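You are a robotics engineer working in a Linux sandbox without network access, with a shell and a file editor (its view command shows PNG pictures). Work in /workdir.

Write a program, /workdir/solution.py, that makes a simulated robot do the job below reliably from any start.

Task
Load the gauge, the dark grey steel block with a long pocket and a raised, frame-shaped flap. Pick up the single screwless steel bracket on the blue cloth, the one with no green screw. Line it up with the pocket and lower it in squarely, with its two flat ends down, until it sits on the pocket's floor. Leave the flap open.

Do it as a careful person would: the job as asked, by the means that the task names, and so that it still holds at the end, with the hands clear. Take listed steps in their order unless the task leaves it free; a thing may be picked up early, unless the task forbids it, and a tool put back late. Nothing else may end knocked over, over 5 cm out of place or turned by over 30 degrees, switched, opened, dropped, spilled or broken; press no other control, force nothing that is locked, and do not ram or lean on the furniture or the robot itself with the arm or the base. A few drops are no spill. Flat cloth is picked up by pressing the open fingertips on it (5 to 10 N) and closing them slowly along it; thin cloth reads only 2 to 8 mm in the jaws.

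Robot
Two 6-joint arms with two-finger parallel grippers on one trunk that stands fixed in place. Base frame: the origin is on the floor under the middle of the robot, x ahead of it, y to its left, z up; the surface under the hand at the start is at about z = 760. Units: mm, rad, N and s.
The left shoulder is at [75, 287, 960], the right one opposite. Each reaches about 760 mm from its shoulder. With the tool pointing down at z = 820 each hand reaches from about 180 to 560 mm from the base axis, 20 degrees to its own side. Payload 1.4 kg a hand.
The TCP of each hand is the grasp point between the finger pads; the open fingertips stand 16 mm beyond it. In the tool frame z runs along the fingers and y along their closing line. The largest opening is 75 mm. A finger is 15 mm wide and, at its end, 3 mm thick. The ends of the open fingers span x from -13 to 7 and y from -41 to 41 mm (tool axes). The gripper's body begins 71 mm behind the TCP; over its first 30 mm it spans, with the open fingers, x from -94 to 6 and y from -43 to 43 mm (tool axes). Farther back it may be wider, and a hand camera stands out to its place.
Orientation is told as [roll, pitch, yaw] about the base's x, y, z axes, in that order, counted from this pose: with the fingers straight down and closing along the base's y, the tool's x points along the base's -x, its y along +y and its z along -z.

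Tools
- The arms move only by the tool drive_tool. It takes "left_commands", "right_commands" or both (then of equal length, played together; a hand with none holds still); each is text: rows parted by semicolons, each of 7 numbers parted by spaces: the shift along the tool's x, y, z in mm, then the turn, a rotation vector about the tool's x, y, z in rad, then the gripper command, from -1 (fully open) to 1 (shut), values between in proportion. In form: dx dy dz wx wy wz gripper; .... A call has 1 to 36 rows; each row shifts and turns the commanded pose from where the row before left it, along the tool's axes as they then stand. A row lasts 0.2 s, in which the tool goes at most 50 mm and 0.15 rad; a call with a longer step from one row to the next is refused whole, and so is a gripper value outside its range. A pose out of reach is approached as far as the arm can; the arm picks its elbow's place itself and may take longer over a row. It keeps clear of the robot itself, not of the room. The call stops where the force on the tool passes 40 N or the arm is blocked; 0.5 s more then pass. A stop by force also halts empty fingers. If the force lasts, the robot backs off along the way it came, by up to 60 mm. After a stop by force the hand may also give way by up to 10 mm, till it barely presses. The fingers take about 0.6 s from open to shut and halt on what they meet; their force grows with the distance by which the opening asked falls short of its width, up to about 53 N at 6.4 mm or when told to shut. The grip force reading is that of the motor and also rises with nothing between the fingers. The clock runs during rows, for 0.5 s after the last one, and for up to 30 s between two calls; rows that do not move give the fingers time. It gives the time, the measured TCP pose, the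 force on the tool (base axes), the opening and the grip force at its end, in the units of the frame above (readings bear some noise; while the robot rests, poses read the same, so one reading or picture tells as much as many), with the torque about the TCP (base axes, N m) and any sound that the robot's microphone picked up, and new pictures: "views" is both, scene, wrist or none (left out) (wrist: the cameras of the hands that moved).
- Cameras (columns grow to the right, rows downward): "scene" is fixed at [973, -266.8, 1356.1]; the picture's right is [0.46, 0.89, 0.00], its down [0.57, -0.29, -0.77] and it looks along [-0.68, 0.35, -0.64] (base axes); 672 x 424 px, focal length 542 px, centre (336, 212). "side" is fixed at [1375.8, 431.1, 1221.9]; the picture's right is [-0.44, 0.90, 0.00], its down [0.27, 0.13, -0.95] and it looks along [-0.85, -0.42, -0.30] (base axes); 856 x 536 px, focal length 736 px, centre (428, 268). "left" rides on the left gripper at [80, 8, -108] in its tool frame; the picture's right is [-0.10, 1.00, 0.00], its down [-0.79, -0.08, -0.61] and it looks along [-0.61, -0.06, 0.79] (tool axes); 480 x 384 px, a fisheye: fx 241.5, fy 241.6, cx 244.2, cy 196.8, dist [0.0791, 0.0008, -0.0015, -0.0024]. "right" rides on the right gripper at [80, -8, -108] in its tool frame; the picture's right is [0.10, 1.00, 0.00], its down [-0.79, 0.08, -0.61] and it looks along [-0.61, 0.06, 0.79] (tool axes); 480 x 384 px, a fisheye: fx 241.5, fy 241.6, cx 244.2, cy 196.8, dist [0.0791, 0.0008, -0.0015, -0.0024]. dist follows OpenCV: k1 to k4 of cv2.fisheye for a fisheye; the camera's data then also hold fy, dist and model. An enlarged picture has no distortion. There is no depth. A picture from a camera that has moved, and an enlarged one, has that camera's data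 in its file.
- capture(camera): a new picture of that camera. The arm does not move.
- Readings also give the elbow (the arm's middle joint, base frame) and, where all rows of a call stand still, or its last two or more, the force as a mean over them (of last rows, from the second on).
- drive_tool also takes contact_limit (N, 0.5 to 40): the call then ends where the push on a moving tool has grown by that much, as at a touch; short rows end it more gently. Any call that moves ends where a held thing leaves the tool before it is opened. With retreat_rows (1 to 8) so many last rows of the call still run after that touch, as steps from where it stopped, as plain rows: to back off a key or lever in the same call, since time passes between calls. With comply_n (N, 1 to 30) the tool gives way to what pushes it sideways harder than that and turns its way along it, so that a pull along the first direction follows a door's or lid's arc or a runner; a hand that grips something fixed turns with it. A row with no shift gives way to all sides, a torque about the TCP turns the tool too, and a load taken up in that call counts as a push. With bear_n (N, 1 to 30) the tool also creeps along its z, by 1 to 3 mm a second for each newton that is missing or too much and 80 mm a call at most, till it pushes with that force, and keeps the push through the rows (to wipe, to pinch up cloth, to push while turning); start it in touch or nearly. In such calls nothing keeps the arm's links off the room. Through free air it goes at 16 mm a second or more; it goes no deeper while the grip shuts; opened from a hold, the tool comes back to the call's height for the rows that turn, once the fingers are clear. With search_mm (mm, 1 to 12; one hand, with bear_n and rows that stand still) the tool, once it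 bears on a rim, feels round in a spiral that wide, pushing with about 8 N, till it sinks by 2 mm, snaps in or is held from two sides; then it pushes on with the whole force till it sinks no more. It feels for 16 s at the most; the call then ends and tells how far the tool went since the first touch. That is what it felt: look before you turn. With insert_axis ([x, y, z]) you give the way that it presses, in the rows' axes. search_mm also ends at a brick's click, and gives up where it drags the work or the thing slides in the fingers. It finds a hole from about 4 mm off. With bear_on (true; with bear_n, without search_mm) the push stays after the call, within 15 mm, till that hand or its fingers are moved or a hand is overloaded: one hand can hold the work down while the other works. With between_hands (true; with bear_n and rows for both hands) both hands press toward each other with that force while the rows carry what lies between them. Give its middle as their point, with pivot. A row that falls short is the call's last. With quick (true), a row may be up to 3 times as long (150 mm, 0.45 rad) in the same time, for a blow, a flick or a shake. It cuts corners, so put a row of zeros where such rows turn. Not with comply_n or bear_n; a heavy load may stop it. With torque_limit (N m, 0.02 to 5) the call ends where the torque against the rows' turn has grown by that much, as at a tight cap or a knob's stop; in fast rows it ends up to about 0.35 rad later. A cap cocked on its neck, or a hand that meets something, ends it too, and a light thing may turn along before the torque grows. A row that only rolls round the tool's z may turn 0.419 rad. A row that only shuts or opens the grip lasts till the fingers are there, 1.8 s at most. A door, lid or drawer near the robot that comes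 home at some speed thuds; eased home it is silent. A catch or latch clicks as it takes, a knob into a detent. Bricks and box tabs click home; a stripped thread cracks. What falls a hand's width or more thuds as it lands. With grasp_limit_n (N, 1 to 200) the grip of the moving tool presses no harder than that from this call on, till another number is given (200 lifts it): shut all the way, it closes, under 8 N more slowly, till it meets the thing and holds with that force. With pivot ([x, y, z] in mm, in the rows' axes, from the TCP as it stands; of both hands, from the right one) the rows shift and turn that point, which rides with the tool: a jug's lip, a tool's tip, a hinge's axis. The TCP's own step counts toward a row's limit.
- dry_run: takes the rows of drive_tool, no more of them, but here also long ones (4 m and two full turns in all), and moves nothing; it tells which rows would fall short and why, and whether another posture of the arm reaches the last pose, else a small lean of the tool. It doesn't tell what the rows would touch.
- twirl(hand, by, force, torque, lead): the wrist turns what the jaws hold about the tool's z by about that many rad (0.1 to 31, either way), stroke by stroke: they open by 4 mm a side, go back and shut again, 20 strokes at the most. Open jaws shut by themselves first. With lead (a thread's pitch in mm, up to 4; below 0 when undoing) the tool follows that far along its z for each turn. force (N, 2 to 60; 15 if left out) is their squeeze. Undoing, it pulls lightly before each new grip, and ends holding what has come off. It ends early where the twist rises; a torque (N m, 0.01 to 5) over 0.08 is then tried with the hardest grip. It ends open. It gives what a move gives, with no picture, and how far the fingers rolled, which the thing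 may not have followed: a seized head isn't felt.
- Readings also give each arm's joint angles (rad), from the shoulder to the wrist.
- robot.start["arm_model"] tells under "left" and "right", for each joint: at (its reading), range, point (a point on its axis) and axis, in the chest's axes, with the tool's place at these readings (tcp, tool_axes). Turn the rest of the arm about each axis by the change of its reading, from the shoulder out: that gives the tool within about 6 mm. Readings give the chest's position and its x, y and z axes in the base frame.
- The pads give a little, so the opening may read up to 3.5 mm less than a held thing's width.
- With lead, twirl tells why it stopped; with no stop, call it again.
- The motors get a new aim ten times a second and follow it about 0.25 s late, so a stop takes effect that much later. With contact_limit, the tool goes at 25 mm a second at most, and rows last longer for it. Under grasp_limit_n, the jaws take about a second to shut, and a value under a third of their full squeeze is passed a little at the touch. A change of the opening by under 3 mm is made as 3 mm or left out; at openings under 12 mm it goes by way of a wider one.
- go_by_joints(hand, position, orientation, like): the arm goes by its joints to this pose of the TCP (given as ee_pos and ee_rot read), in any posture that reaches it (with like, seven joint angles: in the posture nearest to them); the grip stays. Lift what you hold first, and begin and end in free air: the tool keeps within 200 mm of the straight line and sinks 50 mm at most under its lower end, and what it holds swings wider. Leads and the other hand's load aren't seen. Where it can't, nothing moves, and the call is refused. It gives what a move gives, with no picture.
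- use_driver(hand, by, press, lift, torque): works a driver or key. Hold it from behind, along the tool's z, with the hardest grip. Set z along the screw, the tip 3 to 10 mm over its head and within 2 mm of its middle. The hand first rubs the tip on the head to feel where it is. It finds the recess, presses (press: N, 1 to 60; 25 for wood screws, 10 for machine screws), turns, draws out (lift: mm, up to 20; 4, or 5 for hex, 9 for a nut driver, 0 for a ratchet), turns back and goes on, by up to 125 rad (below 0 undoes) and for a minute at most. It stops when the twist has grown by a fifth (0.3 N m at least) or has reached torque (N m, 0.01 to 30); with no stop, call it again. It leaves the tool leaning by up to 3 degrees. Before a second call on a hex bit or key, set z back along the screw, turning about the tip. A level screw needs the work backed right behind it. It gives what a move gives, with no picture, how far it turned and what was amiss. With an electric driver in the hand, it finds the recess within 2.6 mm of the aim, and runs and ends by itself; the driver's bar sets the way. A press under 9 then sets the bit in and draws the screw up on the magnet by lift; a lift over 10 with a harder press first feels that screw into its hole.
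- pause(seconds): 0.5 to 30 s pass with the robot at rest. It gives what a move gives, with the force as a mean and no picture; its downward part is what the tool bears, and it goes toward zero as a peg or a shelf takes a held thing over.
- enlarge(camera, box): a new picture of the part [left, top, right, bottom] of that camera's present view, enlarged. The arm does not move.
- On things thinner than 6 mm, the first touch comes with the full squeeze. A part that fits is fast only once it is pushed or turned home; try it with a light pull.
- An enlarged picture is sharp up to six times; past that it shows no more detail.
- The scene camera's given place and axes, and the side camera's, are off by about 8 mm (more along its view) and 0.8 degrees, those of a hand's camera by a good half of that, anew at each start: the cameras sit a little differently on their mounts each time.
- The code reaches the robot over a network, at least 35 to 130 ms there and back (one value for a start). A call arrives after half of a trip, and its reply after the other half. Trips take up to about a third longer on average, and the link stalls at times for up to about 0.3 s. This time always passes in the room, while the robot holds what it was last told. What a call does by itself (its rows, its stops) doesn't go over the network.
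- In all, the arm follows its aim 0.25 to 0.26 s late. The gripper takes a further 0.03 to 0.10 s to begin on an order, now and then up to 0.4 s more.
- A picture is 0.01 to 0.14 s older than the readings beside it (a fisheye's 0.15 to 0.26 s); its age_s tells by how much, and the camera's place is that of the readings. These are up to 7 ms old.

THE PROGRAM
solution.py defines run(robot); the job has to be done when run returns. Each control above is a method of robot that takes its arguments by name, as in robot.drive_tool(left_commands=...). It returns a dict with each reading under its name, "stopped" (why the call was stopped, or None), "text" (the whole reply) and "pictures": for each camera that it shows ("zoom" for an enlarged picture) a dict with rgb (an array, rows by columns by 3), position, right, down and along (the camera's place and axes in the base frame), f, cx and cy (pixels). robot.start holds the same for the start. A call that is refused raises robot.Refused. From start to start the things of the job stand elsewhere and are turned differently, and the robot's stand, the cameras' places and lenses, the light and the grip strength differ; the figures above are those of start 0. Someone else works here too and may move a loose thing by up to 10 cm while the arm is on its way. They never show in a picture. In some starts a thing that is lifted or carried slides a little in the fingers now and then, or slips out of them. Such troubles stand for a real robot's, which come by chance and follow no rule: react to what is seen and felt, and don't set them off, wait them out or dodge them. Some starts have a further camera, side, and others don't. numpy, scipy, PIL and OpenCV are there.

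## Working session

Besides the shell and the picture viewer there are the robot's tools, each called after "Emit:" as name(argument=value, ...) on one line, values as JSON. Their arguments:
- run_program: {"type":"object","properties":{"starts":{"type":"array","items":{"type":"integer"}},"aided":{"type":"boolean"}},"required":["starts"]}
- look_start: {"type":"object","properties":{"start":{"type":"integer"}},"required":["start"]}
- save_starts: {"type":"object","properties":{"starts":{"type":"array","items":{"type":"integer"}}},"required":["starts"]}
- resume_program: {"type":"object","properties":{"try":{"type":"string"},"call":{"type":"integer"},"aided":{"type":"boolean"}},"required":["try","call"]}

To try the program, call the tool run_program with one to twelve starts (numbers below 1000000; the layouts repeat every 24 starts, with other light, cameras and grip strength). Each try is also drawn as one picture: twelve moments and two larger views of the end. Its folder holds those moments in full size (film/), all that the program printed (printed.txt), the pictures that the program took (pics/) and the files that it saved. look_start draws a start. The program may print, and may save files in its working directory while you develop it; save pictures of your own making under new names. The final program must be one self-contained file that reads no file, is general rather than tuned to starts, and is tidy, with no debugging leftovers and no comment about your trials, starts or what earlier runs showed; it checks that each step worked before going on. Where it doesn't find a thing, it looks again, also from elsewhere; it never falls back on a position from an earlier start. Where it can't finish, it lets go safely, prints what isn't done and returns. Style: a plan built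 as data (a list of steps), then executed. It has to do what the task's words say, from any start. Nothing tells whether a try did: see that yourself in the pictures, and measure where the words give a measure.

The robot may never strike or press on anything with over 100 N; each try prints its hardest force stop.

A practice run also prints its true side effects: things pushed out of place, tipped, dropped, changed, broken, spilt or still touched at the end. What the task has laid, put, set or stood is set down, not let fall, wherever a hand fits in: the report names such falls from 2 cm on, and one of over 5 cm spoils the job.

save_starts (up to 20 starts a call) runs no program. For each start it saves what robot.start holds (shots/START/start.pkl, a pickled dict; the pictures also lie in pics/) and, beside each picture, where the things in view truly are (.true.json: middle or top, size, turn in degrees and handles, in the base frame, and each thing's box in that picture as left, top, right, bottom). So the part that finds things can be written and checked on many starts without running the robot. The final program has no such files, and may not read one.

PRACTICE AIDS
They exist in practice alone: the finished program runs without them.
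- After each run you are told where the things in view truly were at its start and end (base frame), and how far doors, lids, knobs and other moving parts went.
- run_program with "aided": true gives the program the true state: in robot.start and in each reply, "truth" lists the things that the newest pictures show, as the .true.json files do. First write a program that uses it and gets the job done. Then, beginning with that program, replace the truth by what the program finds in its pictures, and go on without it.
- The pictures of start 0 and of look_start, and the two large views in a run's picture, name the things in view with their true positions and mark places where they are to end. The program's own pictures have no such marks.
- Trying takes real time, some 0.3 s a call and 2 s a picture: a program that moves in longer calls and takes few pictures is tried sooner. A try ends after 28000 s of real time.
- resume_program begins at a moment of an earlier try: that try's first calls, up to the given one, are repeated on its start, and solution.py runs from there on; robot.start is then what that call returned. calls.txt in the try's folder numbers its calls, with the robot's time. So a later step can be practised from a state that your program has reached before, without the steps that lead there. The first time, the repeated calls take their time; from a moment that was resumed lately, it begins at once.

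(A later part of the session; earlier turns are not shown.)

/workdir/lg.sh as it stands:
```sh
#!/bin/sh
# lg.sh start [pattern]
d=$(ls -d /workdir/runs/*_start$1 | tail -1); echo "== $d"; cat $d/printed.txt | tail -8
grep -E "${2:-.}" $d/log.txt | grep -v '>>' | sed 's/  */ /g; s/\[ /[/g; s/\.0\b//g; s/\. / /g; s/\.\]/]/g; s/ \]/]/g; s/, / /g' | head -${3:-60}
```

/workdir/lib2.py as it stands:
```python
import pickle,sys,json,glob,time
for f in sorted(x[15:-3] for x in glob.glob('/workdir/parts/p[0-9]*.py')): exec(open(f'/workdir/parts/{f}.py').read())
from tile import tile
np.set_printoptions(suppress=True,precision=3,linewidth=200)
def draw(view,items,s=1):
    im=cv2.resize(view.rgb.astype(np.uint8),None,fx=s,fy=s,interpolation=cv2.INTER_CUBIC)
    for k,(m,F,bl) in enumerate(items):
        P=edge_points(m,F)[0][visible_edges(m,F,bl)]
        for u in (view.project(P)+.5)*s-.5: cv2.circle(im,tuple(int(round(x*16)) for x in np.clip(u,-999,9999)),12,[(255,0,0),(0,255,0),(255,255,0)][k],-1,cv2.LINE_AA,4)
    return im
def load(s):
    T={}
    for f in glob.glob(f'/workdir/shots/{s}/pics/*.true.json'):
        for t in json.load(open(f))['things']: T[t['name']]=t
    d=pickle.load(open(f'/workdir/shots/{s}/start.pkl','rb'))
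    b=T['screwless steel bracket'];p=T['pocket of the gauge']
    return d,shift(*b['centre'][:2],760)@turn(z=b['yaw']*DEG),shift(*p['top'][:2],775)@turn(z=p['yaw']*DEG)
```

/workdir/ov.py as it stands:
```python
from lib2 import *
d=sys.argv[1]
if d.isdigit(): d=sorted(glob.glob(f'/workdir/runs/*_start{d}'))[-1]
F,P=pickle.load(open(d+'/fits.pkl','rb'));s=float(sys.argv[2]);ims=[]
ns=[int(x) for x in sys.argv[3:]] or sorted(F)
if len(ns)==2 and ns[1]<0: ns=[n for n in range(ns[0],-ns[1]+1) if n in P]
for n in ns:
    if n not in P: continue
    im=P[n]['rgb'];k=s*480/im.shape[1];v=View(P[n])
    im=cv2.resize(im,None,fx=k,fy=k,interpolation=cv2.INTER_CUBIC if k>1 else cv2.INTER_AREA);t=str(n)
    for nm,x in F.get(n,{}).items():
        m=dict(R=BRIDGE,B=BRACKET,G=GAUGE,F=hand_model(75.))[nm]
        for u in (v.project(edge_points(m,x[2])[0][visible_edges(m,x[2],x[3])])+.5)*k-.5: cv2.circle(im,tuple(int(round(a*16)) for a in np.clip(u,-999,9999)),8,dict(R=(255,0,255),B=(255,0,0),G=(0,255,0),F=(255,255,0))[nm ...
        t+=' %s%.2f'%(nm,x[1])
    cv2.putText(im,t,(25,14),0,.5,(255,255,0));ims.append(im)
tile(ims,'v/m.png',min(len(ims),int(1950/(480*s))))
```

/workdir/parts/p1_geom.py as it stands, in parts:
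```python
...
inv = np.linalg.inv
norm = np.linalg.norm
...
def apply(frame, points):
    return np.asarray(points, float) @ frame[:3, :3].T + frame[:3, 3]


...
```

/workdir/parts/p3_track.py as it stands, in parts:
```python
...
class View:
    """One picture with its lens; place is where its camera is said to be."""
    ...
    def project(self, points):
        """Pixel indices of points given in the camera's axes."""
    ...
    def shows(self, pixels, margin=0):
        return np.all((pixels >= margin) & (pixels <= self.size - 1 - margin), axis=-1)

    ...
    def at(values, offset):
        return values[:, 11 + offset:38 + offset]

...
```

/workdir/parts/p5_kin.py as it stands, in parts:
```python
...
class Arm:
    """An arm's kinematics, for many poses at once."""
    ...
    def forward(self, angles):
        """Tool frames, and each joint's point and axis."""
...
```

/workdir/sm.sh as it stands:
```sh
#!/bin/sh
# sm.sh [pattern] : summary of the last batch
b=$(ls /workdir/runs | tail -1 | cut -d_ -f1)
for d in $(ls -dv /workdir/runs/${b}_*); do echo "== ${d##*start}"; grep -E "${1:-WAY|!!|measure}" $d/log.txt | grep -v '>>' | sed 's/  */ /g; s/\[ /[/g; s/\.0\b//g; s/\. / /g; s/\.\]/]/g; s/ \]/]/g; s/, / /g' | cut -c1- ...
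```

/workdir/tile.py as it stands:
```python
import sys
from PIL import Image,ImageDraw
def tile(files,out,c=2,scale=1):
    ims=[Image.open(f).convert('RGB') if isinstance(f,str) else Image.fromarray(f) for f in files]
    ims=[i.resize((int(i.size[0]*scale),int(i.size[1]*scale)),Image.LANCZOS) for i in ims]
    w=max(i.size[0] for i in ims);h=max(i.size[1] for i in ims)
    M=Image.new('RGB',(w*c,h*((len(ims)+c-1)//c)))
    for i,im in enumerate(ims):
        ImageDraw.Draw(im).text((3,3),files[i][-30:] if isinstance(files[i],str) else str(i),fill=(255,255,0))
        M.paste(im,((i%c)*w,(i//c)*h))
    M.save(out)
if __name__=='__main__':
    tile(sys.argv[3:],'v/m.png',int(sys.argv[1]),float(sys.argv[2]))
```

Emit:
run_program(starts=[9,19,11,70,62,64,56,61,63,71], aided=true)

```text
start 9: the program ran to its end; ended at 166 s after 109 calls; force stops 0; side effects: none; picture: runs/017_start9/film.png
truly, at the start (base frame, mm): screwless steel bracket middle [661.0, 149.0, 770.0], turned -179.0 degrees; pocket of the gauge top [478.0, -163.0, 769.0], turned 120.0 degrees; flap of the gauge middle [449.0, -180.0, 821.0], turned to 100.0 degrees (shut 0.0, open 100.0); steel pocket gauge middle [482.0, -161.0, 772.0], turned 120.0 degrees; brown liner paper middle [420.0, 450.0, 760.0], its own corners [[556.0, 289.0, 760.0], [533.0, 629.0, 760.0], [283.0, 611.0, 760.0], [307.0, 272.0, 760.0]], 100% lying open
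truly, at the end (base frame, mm): screwless steel bracket middle [478.0, -163.0, 780.0], turned -60.0 degrees; pocket of the gauge top [478.0, -163.0, 769.0], turned 120.0 degrees; brown liner paper middle [420.0, 450.0, 760.0], its own corners [[556.0, 289.0, 760.0], [533.0, 629.0, 760.0], [283.0, 611.0, 760.0], [307.0, 272.0, 760.0]], 100% lying open; flap of the gauge middle [449.0, -180.0, 821.0], turned to 100.0 degrees (shut 0.0, open 100.0); cream rag middle [540.0, -493.0, 777.0], its own corners [[533.0, -516.0, 761.0], [449.0, -506.0, 779.0], [533.0, -363.0, 761.0], [624.0, -503.0, 761.0]], 35% lying open; steel pocket gauge middle [481.0, -161.0, 772.0], turned 120.0 degrees
truly, parts that move: flap of the gauge turns from 0 (shut) to 100 (open) degrees: 100 at the start, 100 to 100 on the way, 100 at the end

start 19: the program ran to its end; ended at 108 s after 68 calls; force stops 0; side effects: none; picture: runs/017_start19/film.png
truly, at the start (base frame, mm): screwless steel bracket middle [407.0, 118.0, 770.0], turned 6.0 degrees; pocket of the gauge top [401.0, -61.0, 769.0], turned -76.0 degrees; flap of the gauge middle [434.0, -53.0, 821.0], turned to 100.0 degrees (shut 0.0, open 100.0); steel pocket gauge middle [397.0, -62.0, 772.0], turned -76.0 degrees; brown liner paper middle [420.0, 400.0, 760.0], its own corners [[557.0, 239.0, 760.0], [533.0, 578.0, 760.0], [283.0, 561.0, 760.0], [307.0, 222.0, 760.0]], 100% lying open
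truly, at the end (base frame, mm): screwless steel bracket middle [401.0, -61.0, 780.0], turned -76.0 degrees; pocket of the gauge top [401.0, -61.0, 769.0], turned -76.0 degrees; brown liner paper middle [420.0, 400.0, 760.0], its own corners [[557.0, 239.0, 760.0], [533.0, 578.0, 760.0], [283.0, 561.0, 760.0], [307.0, 222.0, 760.0]], 100% lying open; cream rag middle [540.0, -543.0, 777.0], its own corners [[533.0, -566.0, 761.0], [449.0, -557.0, 779.0], [533.0, -414.0, 761.0], [624.0, -553.0, 761.0]], 35% lying open; flap of the gauge middle [434.0, -53.0, 821.0], turned to 100.0 degrees (shut 0.0, open 100.0); steel pocket gauge middle [397.0, -62.0, 772.0], turned -76.0 degrees
truly, parts that move: flap of the gauge turns from 0 (shut) to 100 (open) degrees: 100 at the start, 100 to 100 on the way, 100 at the end

start 11: the program ran to its end; ended at 191 s after 124 calls; force stops 0; side effects: none; picture: runs/017_start11/film.png
truly, at the start (base frame, mm): screwless steel bracket middle [652.0, 79.0, 770.0], turned 177.0 degrees; pocket of the gauge top [516.0, -188.0, 769.0], turned -91.0 degrees; flap of the gauge middle [550.0, -188.0, 821.0], turned to 100.0 degrees (shut 0.0, open 100.0); steel pocket gauge middle [512.0, -188.0, 772.0], turned -91.0 degrees; brown liner paper middle [420.0, 400.0, 760.0], its own corners [[557.0, 239.0, 760.0], [533.0, 578.0, 760.0], [283.0, 561.0, 760.0], [307.0, 222.0, 760.0]], 100% lying open
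truly, at the end (base frame, mm): screwless steel bracket middle [516.0, -188.0, 780.0], turned 89.0 degrees; pocket of the gauge top [516.0, -188.0, 769.0], turned -91.0 degrees; brown liner paper middle [420.0, 400.0, 760.0], its own corners [[557.0, 239.0, 760.0], [533.0, 578.0, 760.0], [283.0, 561.0, 760.0], [307.0, 222.0, 760.0]], 100% lying open; cream rag middle [540.0, -543.0, 777.0], its own corners [[533.0, -566.0, 761.0], [449.0, -557.0, 779.0], [533.0, -414.0, 761.0], [624.0, -553.0, 761.0]], 35% lying open; flap of the gauge middle [550.0, -188.0, 821.0], turned to 100.0 degrees (shut 0.0, open 100.0); steel pocket gauge middle [512.0, -188.0, 772.0], turned -91.0 degrees
truly, parts that move: flap of the gauge turns from 0 (shut) to 100 (open) degrees: 100 at the start, 100 to 100 on the way, 100 at the end
Could not pick up the bracket: the bracket is not where it was.

start 70: the program ran to its end; ended at 112 s after 79 calls; force stops 0; side effects: none; picture: runs/017_start70/film.png
truly, at the start (base frame, mm): screwless steel bracket middle [446.0, 86.0, 770.0], turned 99.0 degrees; pocket of the gauge top [422.0, -218.0, 769.0], turned -47.0 degrees; flap of the gauge middle [447.0, -195.0, 821.0], turned to 100.0 degrees (shut 0.0, open 100.0); steel pocket gauge middle [419.0, -221.0, 772.0], turned -47.0 degrees; brown liner paper middle [420.0, 350.0, 760.0], its own corners [[557.0, 189.0, 760.0], [533.0, 528.0, 760.0], [283.0, 511.0, 760.0], [307.0, 172.0, 760.0]], 100% lying open
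truly, at the end (base frame, mm): screwless steel bracket middle [422.0, -218.0, 780.0], turned 133.0 degrees; pocket of the gauge top [422.0, -218.0, 769.0], turned -47.0 degrees; brown liner paper middle [420.0, 350.0, 760.0], its own corners [[557.0, 189.0, 760.0], [533.0, 528.0, 760.0], [283.0, 511.0, 760.0], [307.0, 172.0, 760.0]], 100% lying open; flap of the gauge middle [447.0, -195.0, 821.0], turned to 100.0 degrees (shut 0.0, open 100.0); steel pocket gauge middle [419.0, -221.0, 772.0], turned -47.0 degrees; cream rag middle [540.0, -593.0, 777.0], its own corners [[533.0, -616.0, 761.0], [449.0, -607.0, 779.0], [533.0, -464.0, 761.0], [624.0, -603.0, 761.0]], 35% lying open
truly, parts that move: flap of the gauge turns from 0 (shut) to 100 (open) degrees: 100 at the start, 100 to 100 on the way, 100 at the end

start 62: the program ran to its end; ended at 383 s after 262 calls; force stops 0; side effects: none; picture: runs/017_start62/film.png
truly, at the start (base frame, mm): screwless steel bracket middle [693.0, 105.0, 770.0], turned 123.0 degrees; pocket of the gauge top [668.0, -115.0, 769.0], turned -103.0 degrees; brown liner paper middle [470.0, 450.0, 760.0], its own corners [[606.0, 289.0, 760.0], [583.0, 629.0, 760.0], [333.0, 611.0, 760.0], [357.0, 272.0, 760.0]], 100% lying open; steel pocket gauge middle [664.0, -114.0, 772.0], turned -103.0 degrees; flap of the gauge middle [701.0, -123.0, 821.0], turned to 100.0 degrees (shut 0.0, open 100.0)
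truly, at the end (base frame, mm): screwless steel bracket middle [667.0, -114.0, 780.0], turned -103.0 degrees; pocket of the gauge top [667.0, -115.0, 769.0], turned -103.0 degrees; brown liner paper middle [470.0, 450.0, 760.0], its own corners [[606.0, 289.0, 760.0], [583.0, 629.0, 760.0], [333.0, 611.0, 760.0], [357.0, 272.0, 760.0]], 100% lying open; cream rag middle [590.0, -493.0, 777.0], its own corners [[583.0, -516.0, 761.0], [499.0, -506.0, 779.0], [583.0, -363.0, 761.0], [674.0, -503.0, 761.0]], 35% lying open
truly, parts that move: flap of the gauge turns from 0 (shut) to 100 (open) degrees: 100 at the start, 100 to 100 on the way, 100 at the end
Could not pick up the bracket: the bracket needs another grip.
Could not pick up the bracket: the bracket needs another grip.
Could not pick up the bracket: the right hand stopped: it fell short.
Could not pick up the bracket: the bracket needs another grip.
Could not lower it to the pocket's floor: the right hand stopped: it fell short.

start 64: the program ran to its end; ended at 104 s after 70 calls; force stops 0; side effects: none; picture: runs/017_start64/film.png
truly, at the start (base frame, mm): screwless steel bracket middle [385.0, 135.0, 770.0], turned 17.0 degrees; pocket of the gauge top [398.0, -188.0, 769.0], turned -1.0 degrees; flap of the gauge middle [399.0, -154.0, 821.0], turned to 100.0 degrees (shut 0.0, open 100.0); steel pocket gauge middle [398.0, -192.0, 772.0], turned -1.0 degrees; brown liner paper middle [420.0, 350.0, 760.0], its own corners [[557.0, 189.0, 760.0], [533.0, 528.0, 760.0], [283.0, 511.0, 760.0], [307.0, 172.0, 760.0]], 100% lying open
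truly, at the end (base frame, mm): screwless steel bracket middle [398.0, -188.0, 780.0], turned -1.0 degrees; pocket of the gauge top [398.0, -188.0, 769.0], turned -1.0 degrees; brown liner paper middle [420.0, 350.0, 760.0], its own corners [[557.0, 189.0, 760.0], [533.0, 528.0, 760.0], [283.0, 511.0, 760.0], [307.0, 172.0, 760.0]], 100% lying open; flap of the gauge middle [399.0, -154.0, 821.0], turned to 100.0 degrees (shut 0.0, open 100.0); steel pocket gauge middle [398.0, -192.0, 772.0], turned -1.0 degrees; cream rag middle [540.0, -593.0, 777.0], its own corners [[533.0, -616.0, 761.0], [449.0, -607.0, 779.0], [533.0, -464.0, 761.0], [624.0, -603.0, 761.0]], 35% lying open
truly, parts that move: flap of the gauge turns from 0 (shut) to 100 (open) degrees: 100 at the start, 100 to 100 on the way, 100 at the end

start 56: the program ran to its end; ended at 139 s after 87 calls; force stops 0; side effects: none; picture: runs/017_start56/film.png
truly, at the start (base frame, mm): screwless steel bracket middle [325.0, 100.0, 770.0], turned 90.0 degrees; pocket of the gauge top [424.0, -80.0, 769.0], turned 56.0 degrees; flap of the gauge middle [396.0, -61.0, 821.0], turned to 100.0 degrees (shut 0.0, open 100.0); steel pocket gauge middle [427.0, -82.0, 772.0], turned 56.0 degrees; brown liner paper middle [470.0, 400.0, 760.0], its own corners [[607.0, 239.0, 760.0], [583.0, 578.0, 760.0], [333.0, 561.0, 760.0], [357.0, 222.0, 760.0]], 100% lying open
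truly, at the end (base frame, mm): screwless steel bracket middle [424.0, -80.0, 780.0], turned 56.0 degrees; pocket of the gauge top [424.0, -80.0, 769.0], turned 56.0 degrees; brown liner paper middle [470.0, 400.0, 760.0], its own corners [[607.0, 239.0, 760.0], [583.0, 578.0, 760.0], [333.0, 561.0, 760.0], [357.0, 222.0, 760.0]], 100% lying open; flap of the gauge middle [396.0, -61.0, 821.0], turned to 100.0 degrees (shut 0.0, open 100.0); steel pocket gauge middle [427.0, -82.0, 772.0], turned 56.0 degrees; cream rag middle [590.0, -543.0, 777.0], its own corners [[583.0, -566.0, 761.0], [499.0, -557.0, 779.0], [583.0, -414.0, 761.0], [674.0, -553.0, 761.0]], 35% lying open
truly, parts that move: flap of the gauge turns from 0 (shut) to 100 (open) degrees: 100 at the start, 100 to 100 on the way, 100 at the end
Could not pick up the bracket: the bracket is not where it was.

start 61: the program ran to its end; ended at 1060 s after 1018 calls; force stops 0; side effects: reject tipped; picture: runs/017_start61/film.png
truly, at the start (base frame, mm): screwless steel bracket middle [372.0, 92.0, 770.0], turned 62.0 degrees; pocket of the gauge top [389.0, -151.0, 769.0], turned -172.0 degrees; flap of the gauge middle [394.0, -184.0, 821.0], turned to 100.0 degrees (shut 0.0, open 100.0); steel pocket gauge middle [388.0, -147.0, 772.0], turned -172.0 degrees; brown liner paper middle [420.0, 400.0, 760.0], its own corners [[556.0, 239.0, 760.0], [533.0, 579.0, 760.0], [283.0, 561.0, 760.0], [307.0, 222.0, 760.0]], 100% lying open
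truly, at the end (base frame, mm): screwless steel bracket middle [379.0, -104.0, 779.0], turned 11.0 degrees; pocket of the gauge top [389.0, -151.0, 769.0], turned -172.0 degrees; brown liner paper middle [420.0, 400.0, 760.0], its own corners [[556.0, 239.0, 760.0], [533.0, 579.0, 760.0], [283.0, 561.0, 760.0], [307.0, 222.0, 760.0]], 100% lying open; flap of the gauge middle [394.0, -184.0, 821.0], turned to 100.0 degrees (shut 0.0, open 100.0); steel pocket gauge middle [388.0, -147.0, 772.0], turned -172.0 degrees; cream rag middle [540.0, -543.0, 777.0], its own corners [[533.0, -566.0, 761.0], [449.0, -556.0, 779.0], [533.0, -413.0, 761.0], [624.0, -553.0, 761.0]], 35% lying open
truly, parts that move: flap of the gauge turns from 0 (shut) to 100 (open) degrees: 100 at the start, 100 to 100 on the way, 100 at the end
Could not line it up with the pocket: the right hand stopped: stopped in row 6 (right hand): the held thing left the tool; the commanded pose is now the measured one.
Could not find the gauge and the bracket: the screwless bracket is nowhere to be seen.
Could not find the gauge and the bracket: the screwless bracket is nowhere to be seen.
Could not find the gauge and the bracket: the screwless bracket is nowhere to be seen.
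Could not find the gauge and the bracket: the screwless bracket is nowhere to be seen.
Could not find the gauge and the bracket: the screwless bracket is nowhere to be seen.
Could not find the gauge and the bracket: the screwless bracket is nowhere to be seen.
Could not find the gauge and the bracket: the screwless bracket is nowhere to be seen.
Could not find the gauge and the bracket: the screwless bracket is nowhere to be seen.
Not done: the bracket does not sit in the gauge's pocket.

start 63: the program ran to its end; ended at 98 s after 73 calls; force stops 0; side effects: none; picture: runs/017_start63/film.png
truly, at the start (base frame, mm): screwless steel bracket middle [430.0, 90.0, 770.0], turned 19.0 degrees; pocket of the gauge top [396.0, -121.0, 769.0], turned -122.0 degrees; flap of the gauge middle [425.0, -139.0, 821.0], turned to 100.0 degrees (shut 0.0, open 100.0); steel pocket gauge middle [393.0, -119.0, 772.0], turned -122.0 degrees; brown liner paper middle [420.0, 400.0, 760.0], its own corners [[557.0, 239.0, 760.0], [533.0, 578.0, 760.0], [283.0, 561.0, 760.0], [307.0, 222.0, 760.0]], 100% lying open; cream rag middle [540.0, -543.0, 777.0], its own corners [[533.0, -566.0, 761.0], [449.0, -557.0, 779.0], [533.0, -414.0, 761.0], [624.0, -553.0, 761.0]], 35% lying open
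truly, at the end (base frame, mm): screwless steel bracket middle [396.0, -121.0, 780.0], turned 58.0 degrees; pocket of the gauge top [396.0, -121.0, 769.0], turned -122.0 degrees; brown liner paper middle [420.0, 400.0, 760.0], its own corners [[557.0, 239.0, 760.0], [533.0, 578.0, 760.0], [283.0, 561.0, 760.0], [307.0, 222.0, 760.0]], 100% lying open; flap of the gauge middle [425.0, -139.0, 821.0], turned to 100.0 degrees (shut 0.0, open 100.0); steel pocket gauge middle [393.0, -119.0, 772.0], turned -122.0 degrees; cream rag middle [540.0, -543.0, 777.0], its own corners [[533.0, -566.0, 761.0], [449.0, -557.0, 779.0], [533.0, -414.0, 761.0], [624.0, -553.0, 761.0]], 35% lying open
truly, parts that move: flap of the gauge turns from 0 (shut) to 100 (open) degrees: 100 at the start, 100 to 100 on the way, 100 at the end

start 71: the program ran to its end; ended at 101 s after 73 calls; force stops 0; side effects: none; picture: runs/017_start71/film.png
truly, at the start (base frame, mm): screwless steel bracket middle [464.0, -88.0, 770.0], turned 6.0 degrees; pocket of the gauge top [464.0, -314.0, 769.0], turned 102.0 degrees; flap of the gauge middle [431.0, -321.0, 821.0], turned to 100.0 degrees (shut 0.0, open 100.0); steel pocket gauge middle [468.0, -313.0, 772.0], turned 102.0 degrees
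truly, at the end (base frame, mm): screwless steel bracket middle [464.0, -314.0, 780.0], turned -78.0 degrees; pocket of the gauge top [464.0, -314.0, 769.0], turned 102.0 degrees; flap of the gauge middle [431.0, -321.0, 821.0], turned to 100.0 degrees (shut 0.0, open 100.0); steel pocket gauge middle [468.0, -313.0, 772.0], turned 102.0 degrees; brown liner paper middle [470.0, 400.0, 760.0], its own corners [[607.0, 239.0, 760.0], [583.0, 578.0, 760.0], [333.0, 561.0, 760.0], [357.0, 222.0, 760.0]], 100% lying open; cream rag middle [590.0, -543.0, 777.0], its own corners [[583.0, -566.0, 761.0], [499.0, -557.0, 779.0], [583.0, -414.0, 761.0], [674.0, -553.0, 761.0]], 35% lying open
truly, parts that move: flap of the gauge turns from 0 (shut) to 100 (open) degrees: 100 at the start, 100 to 100 on the way, 100 at the end
```

```bash
cd /workdir && ./sm.sh 'WAY|!!|measure' 10
```

```text
== 9
103 WAY True r w12 -1 -1 ease 0.50 -000011223334555
107 measure G0.96/542 B0.94/325 [0.12 0.2 -5.82 0.19 -0.17 -179.92]
== 11
53 !! pick_up Setback('the bracket is not where it was') ([383 -12 770] 174 0 [760 780])
118 WAY True r w67 -1 1 ease 0.71 -00000001122334555
122 measure G0.90/630 B0.86/398 [-0.28 -0.61 -5.14 0.6 0.19 -179.8]
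== 19
62 WAY True l w12 1 1 ease 0.40 -00001123345555
66 measure G0.88/507 B0.98/333 [-0.55 0.32 -5.43 0.01 -0.12 0.21]
== 56
14 !! pick_up Setback('the bracket is not where it was') ([339 41 770] 90 0 [760 780])
81 WAY True r w12 1 -1 ease 0.42 -0000111223345555
85 measure G0.96/527 B0.97/366 [-0.17 -0.18 -5.87 -0.23 -0.11 0.22]
== 61
27 !! line_up Setback('the right hand stopped: stopped in row 6 (right hand): the held thing left the tool; the commanded pose is now the measured one') ([379 -104 779] 1
== 62
54 !! pick_up Setback('the bracket needs another grip') ([435 -1 770] -142 0 [760 780])
71 !! pick_up Setback('the bracket needs another grip') ([435 -1 770] -142 0 [760 780])
89 !! pick_up Setback('the right hand stopped: it fell short') ([435 -1 770] -142 0 [760 780])
107 !! pick_up Setback('the bracket needs another grip') ([435 -1 770] -142 0 [760 780])
164 !! feel_way_in Setback('the right hand stopped: it fell short') ([670 -115 787] -103 7 [773 801])
164 !! lower_in Setback('the right hand stopped: it fell short') ([670 -115 787] -103 7 [773 801])
256 WAY True r w67 -1 -1 ease 0.04 -000001-00000112233345555
260 measure G0.95/594 B0.98/384 [-0.24 -0.65 -5.78 0.08 0.04 0.19]
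== 63
67 WAY True l w67 1 1 ease 0.48 -000011123345555
71 measure G0.96/652 B0.93/393 [0.07 -0.68 -5.7 -0.95 0.04 179.97]
== 64
64 WAY True r w12 1 1 ease 0.64 -00001112334555
68 measure G0.91/505 B0.95/350 [-0.42 0.21 -5.62 -0.38 -0.09 0.02]
== 70
73 WAY True r w67 1 1 ease 0.71 -00001111223345555
77 measure G0.96/641 B0.99/425 [0.33 0.04 -6 -0.94 0.04 179.99]
== 71
67 WAY True r w12 -1 -1 ease 0.43 -00001112223345555
71 measure G0.96/535 B0.99/348 [0.37 0.01 -5.59 0.07 -0.13 179.96]
```

```bash
cd /workdir && mkdir -p bak/017 && cp parts/*.py bak/017/; ./lg.sh 61 '<<|!!|jaws|play|plan ' 14 | tail -14 | cut -c1-220; grep -E '^## 2[3-7] |right_ee_pos|clock|right_gripper_w' runs/017_start61/replies.txt | grep -A40 '^## 23' | head -18 | cut -c1-100; ./lg.sh 62 'sight|!!|plan [ps]' 34 | tail -24| cut -c1-130; grep -h short runs/017_start62/replies.txt | cut -c1-200; grep -l "left the tool" runs/*/printed.txt; python3 ov.py 61 2 29 31
```

```text
Could not find the gauge and the bracket: the screwless bracket is nowhere to be seen.
Could not find the gauge and the bracket: the screwless bracket is nowhere to be seen.
Could not find the gauge and the bracket: the screwless bracket is nowhere to be seen.
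Could not find the gauge and the bracket: the screwless bracket is nowhere to be seen.
Not done: the bracket does not sit in the gauge's pocket.
 plan look at the gauge ['right' '[17 -1 28 -174 20 2]']
 plan pick up the bracket ['right' 'grip w12 [-17 1 28 -6 -20 2] cost 0.41']
 plan G [396.07 -150.22 775 0 0 -171.33] B [377.18 95 760 0 0 62.67]
4 << make_plan cpu 1.3 ([372 92 770] 62 0 [760 780])
9 << look_over cpu 1.8 ([372 92 770] 62 0 [760 780])
20 jaws B0.94/377 [0.1 -0.2 0.1 0.1 -0.1 -0.1] 31.5
23 jaws B0.97/198 [1.5 0 0.3 0.1 -0.2 0.2] 10.1
23 << pick_up cpu 0.7 ([370 89 795] 62 1 [784 807])
27 !! line_up Setback('the right hand stopped: stopped in row 6 (right hand): the held thing left the tool; the commanded pose is now the measured one') ([379 -104 779] 11 65 [760 799])
## 23 enlarge {'camera': 'right', 'box': '[208, 81, 317, 238]'} 
## 24 capture {'camera': 'scene'} 
## 25 enlarge {'camera': 'scene', 'box': '[169, 246, 299, 411]'} 
## 26 drive_tool {'right_commands': '7.552433 -3.189632 0.854807 0.008830 0.009845 0.028946 1.000000
 clock: 34.7
right_ee_pos: [367.9, -104.3, 826.1]
right_gripper_width: 10.1
## 27 drive_tool {'right_commands': '-1.934025 0.227721 -2.592101 -0.003631 -0.007987 0.002007 1.000
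 clock: 36.3
right_ee_pos: [373.4, -117.3, 837.0]
right_gripper_width: 0.0
 clock: 37.3
right_ee_pos: [373.1, -116.8, 836.8]
right_gripper_width: 0.0
 clock: 38.7
right_ee_pos: [373.2, -117.1, 836.8]
right_gripper_width: 26.0
 clock: 40.9
69 sight right G0.50/377 [-0.1 1.4 -0] bias [1.4 1.8 -1]
71 sight right B0.92/418 [1.4 10 1.2] bias [1.7 2.6 -2]
71 !! pick_up Setback('the bracket needs another grip') ([435 -1 770] -142 0 [760 780])
 plan pick up the bracket ['right' 'grip w67 [-0 -11 22 0 -44 90] cost 0.57']
86 sight right G0.44/278 [-0.8 3.4 0.3] bias [1.4 1.9 -1]
88 sight right B0.85/387 [7.3 8.7 1] bias [-4.5 2.8 -0.2]
89 !! pick_up Setback('the right hand stopped: it fell short') ([435 -1 770] -142 0 [760 780])
 plan pick up the bracket ['right' 'grip w67 [0 11 22 0 -44 -90] cost 0.57']
105 sight right G0.46/238 [0.9 -3.3 -0.3] bias [1.2 1.7 -1.1]
107 sight right B0.94/423 [1.5 9.6 1.1] bias [1.8 2.5 -2]
107 !! pick_up Setback('the bracket needs another grip') ([435 -1 770] -142 0 [760 780])
 plan pick up the bracket ['right' 'grip w67 [-0 -11 22 0 -44 90] cost 0.57']
123 sight right G0.49/363 [-0.9 3.5 0.3] bias [1.6 1.9 -1]
125 sight right B0.84/377 [7.7 8.9 0.9] bias [-4.4 2.8 -0.1]
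129 sight right B0.88/442 [1 0.7 0.1] bias [-5.2 2.7 0.2]
133 sight right B0.91/416 [-0.4 0 -0] bias [-5 2.7 0.2]
149 sight right G0.53/370 [0.7 -2.3 -0.2] bias [1.6 1.9 -1]
164 !! feel_way_in Setback('the right hand stopped: it fell short') ([670 -115 787] -103 7 [773 801])
164 !! lower_in Setback('the right hand stopped: it fell short') ([670 -115 787] -103 7 [773 801])
 plan set it down for a better grip ['right' '[430 -200 760 0 0 -100]']
 plan pick up the bracket ['right' 'grip w67 [-0 -11 22 0 -44 90] cost 0.57']
190 sight right G0.47/301 [1.7 -6.9 0.3] bias [1.3 1.7 -1]
192 sight right B0.88/432 [3.4 5.9 0.2] bias [2.9 2 -1.2]
197 sight right B0.90/454 [-0 0.2 -0.2] bias [3.6 2 -1.1]
right hand out of reach, approached as far as the arm can: row 25 (row 25: joint 4 at its end (1 is at the shoulder); short by 5.0 mm and 0.087 rad)
right hand out of reach, approached as far as the arm can: row 4 (row 4: joint 4 at its end (1 is at the shoulder); short by 11.0 mm and 0.0 rad)
right hand out of reach, approached as far as the arm can: row 2 (row 2: joint 4 at its end (1 is at the shoulder); short by 7.0 mm and 0.0 rad)
right hand out of reach, approached as far as the arm can: row 25 (row 25: joint 4 at its end (1 is at the shoulder); short by 2.0 mm and 0.052 rad)
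right hand out of reach, approached as far as the arm can: row 7 (row 7: joint 4 at its end (1 is at the shoulder); short by 8.0 mm and 0.0 rad)
runs/007_start16/printed.txt
runs/017_start61/printed.txt
```

View /workdir/runs/017_start61/film.png

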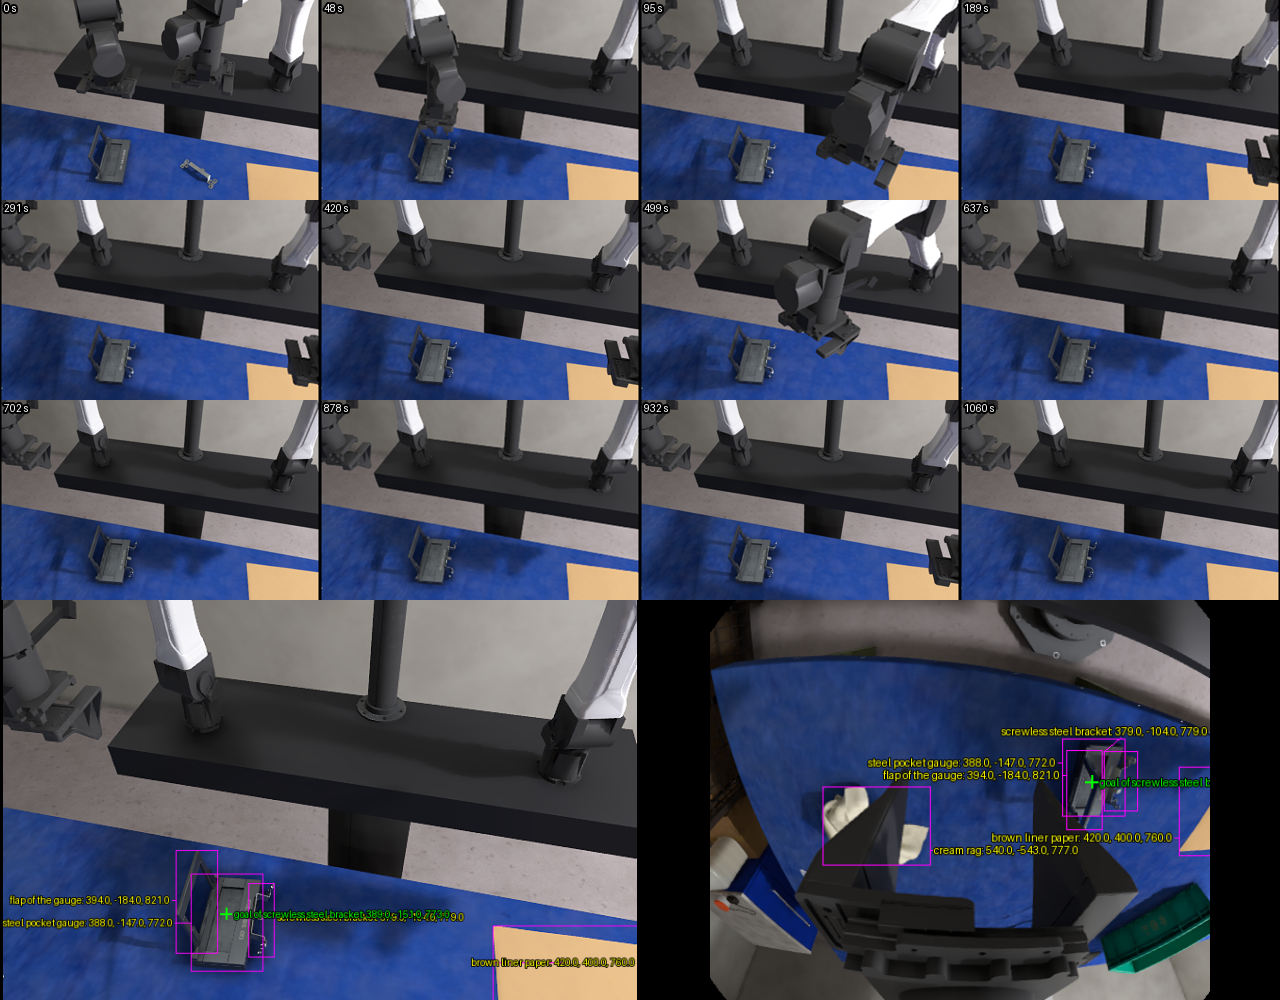

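```bash
cd /workdir && ./lg.sh 62 ' L |play|jaws' 46 | tail -46 | sed 's/G0[^ ]* B[^ ]* //' | cut -c1-110; grep -E '^## |out of reach' runs/017_start62/replies.txt | grep -B1 'out of reach' | cut -c1-30 | grep '##' | tr '\n' ' '; cat > t13.py <<'E'
from lib2 import *
a=Arm(load(14)[0],'right')
for e in(0.03,.2,.3,.4,.6,.8,1.):
    q=a.at.copy();q[2]=e;p=a.forward(q[None])[1][0];print(e,(norm(p[2]-p[1])+norm(p[3]-p[2])-norm(p[3]-p[1])).round(1),end='; ')
E
python3 t13.py; grep -B3 -A3 'left the tool' runs/007_start16/log.txt | cut -c1-250 | head -8
```

```text
== /workdir/runs/017_start62
Could not pick up the bracket: the bracket needs another grip.
Could not pick up the bracket: the bracket needs another grip.
Could not pick up the bracket: the right hand stopped: it fell short.
Could not pick up the bracket: the bracket needs another grip.
Could not lower it to the pocket's floor: the right hand stopped: it fell short.
31 jaws B1.00/310 [0 -0.8 1.1 -0.1 0.1 0] 32.5
35 jaws B0.99/170 [0.3 -0.2 -1.1 -0.8 0.1 -0.6] 10.2
37 jaws B1.00/171 [0 -0 -0 -0.1 -0 0] 10
139 jaws B0.97/377 [-0.4 -0.3 0.2 0.1 0 -0] 75
142 jaws B1.00/340 [-0 -0.4 -0 -0.1 -0.1 -0.1] 66.5
147 play [59 101]
148 jaws B0.99/339 [-0 0.1 -0 0.1 0 0.2] 66.5
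151 L - [12.9 1.5 1.1 5.9 11.6 2.9] F [5 -5 2] lag [43 119 -116 -9 12 -16] [782 811]
153 L 0 [6.3 3.9 3.1 6.1 11.1 3.5] F [3 -4 1] lag [43 121 -112 -14 9 -15] [782 811]
155 L 0 [2.1 6.3 5.9 6.6 10.8 4.2] F [-0 -0 0] lag [42 121 -105 -8 4 -14] [783 811]
157 L 0 [3 3.1 2.5 0.9 5.5 3.7] F [4 -4 -0] lag [41 116 -106 -2 -1 -16] [777 805]
159 L 0 [3.6 2.2 1.8 -1.9 2.9 3.6] F [0 0 1] lag [39 123 -114 -0 -7 -16] [774 803]
161 L 0 [2.6 1.4 1.4 -2.2 2.2 3.5] F [1 -2 1] lag [38 123 -109 -9 -4 -18] [774 802]
163 L 1 [0.4 3.8 4.3 -3.2 0.7 3.6] F [8 -7 2] lag [42 126 -121 5 1 -17] [773 801]
177 jaws B0.99/340 [0.1 0.3 -0.2 2 -0.4 -0.1] 66.5
209 jaws B0.99/393 [-1.3 -0.3 0.1 0.2 0.1 0.1] 75
213 jaws B0.98/346 [-0 -0.5 -1 0 0 0.4] 66.2
218 play [-44 -7]
219 jaws B0.96/338 [-0 -0.1 0 0.1 -0 -0.2] 66.2
222 L - [6 -5.7 -6.3 2.6 8.3 2.8] F [3 -5 -0] lag [-15 -15 7 -21 -0 -8] [779 807]
224 L 0 [5.6 3.9 4.4 6.3 10.6 4.1] F [5 -7 2] lag [-12 -5 -6 1 -4 -4] [782 811]
226 L 0 [5.4 4 4 2.8 7.3 3.7] F [6 -6 0] lag [-10 -0 -16 13 -3 2] [779 807]
228 L 0 [4.9 4.5 4.4 0.2 4.5 3.7] F [4 -4 0] lag [-9 -1 -12 12 -2 2] [776 804]
230 L 0 [5 4.4 3.7 -1.6 2.6 3.6] F [3 -2 1] lag [-8 1 -11 12 -2 1] [774 802]
232 L 0 [5.2 4.1 3.4 -3.1 1.2 3.5] F [4 -4 1] lag [-5 -4 2 -1 -4 -4] [773 801]
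234 L 1 [0.4 3.7 3.8 -3.3 1 3.6] F [5 -5 2] lag [-4 -2 -4 7 -2 -2] [773 801]
236 L 1 [0.3 3.6 3.5 -3.3 1.4 3.7] F [3 -2 2] lag [-1 3 -14 19 -2 2] [773 801]
238 L 2 [0.3 1.3 0.8 -3.5 0.8 3.7] F [-5 7 -1] lag [-8 -43 23 -21 -30 8] [772 801]
240 L 2 [0.3 0.9 1.1 -3.9 -2.5 3.6] F [-4 7 -2] lag [-8 -42 19 -25 -27 11] [772 797]
242 L 3 [-0 -0.1 -0.4 -0.8 -1.8 3.8] F [1 -1 -2] lag [-5 -30 -1 -4 -18 6] [774 799]
244 L 3 [-0.2 0.2 -0.5 -4.3 -4.5 3.5] F [-1 3 1] lag [-5 -13 1 -1 -18 5] [771 796]
246 L 3 [0 0.1 -0.1 -3 -3.9 3.7] F [2 -0 -2] lag [-5 -30 -6 12 -18 1] [772 797]
248 L 4 [-0.1 0.1 -0.2 -5.9 -5.8 2.8] F [3 -2 1] lag [-5 -12 2 6 -17 2] [770 793]
250 L 5 [-0.1 -0 -0.3 -6.1 -5.6 2.3] F [5 -6 1] lag [-9 9 -31 37 -28 7] [770 793]
252 L 5 [0 -0.5 -0.5 -6.2 -5.8 1.2] F [5 -6 1] lag [-9 5 -16 12 -23 5] [770 792]
254 L 5 [0.1 -0.2 0 -5.9 -5.8 0.4] F [0 -1 2] lag [-10 12 -26 17 -20 7] [770 791]
256 L 5 [0.1 -0.2 -0.2 -5.3 -5.2 -0.1] F [5 -7 1] lag [-11 19 -42 24 -25 7] [770 791]
## 70 drive_tool {'right_comma ## 89 drive_tool {'right_comma ## 90 drive_tool {'right_comma ## 106 drive_tool {'right_comm ## 126 drive_tool {'right_comm 0.03 2.8; 0.2 0.1; 0.3 0.2; 0.4 1.7; 0.6 8.3; 0.8 20.1; 1.0 36.8; 
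```

```bash
cd /workdir && cat > t13.py <<'E'
from lib2 import *
F,P=pickle.load(open('runs/017_start61/fits.pkl','rb'));c=[]
for n,p in P.items():
    if not 28<n<170: continue
    v=View(p);q=apply(inv(v.place),[379,-104,779]);u=v.project(q)
    s=p['f']/norm(q)
    if q[2]>0 and v.shows(u,40*s): c.append((s,n,u,tuple((v.place[:3,3]/30).round())))
seen=set();ims=[]
for s,n,u,k in sorted(c,key=lambda x:-x[0]):
    if k in seen: continue
    seen.add(k);im=cv2.resize(cv2.getRectSubPix(P[n]['rgb'],(int(170*s),)*2,tuple(u)),(480,480),interpolation=cv2.INTER_CUBIC);cv2.putText(im,str(n),(30,20),0,.6,(255,255,0));ims.append(im)
tile(ims[:8],'v/m.png',4)
E
python3 t13.py
```

```text
(no output)
```

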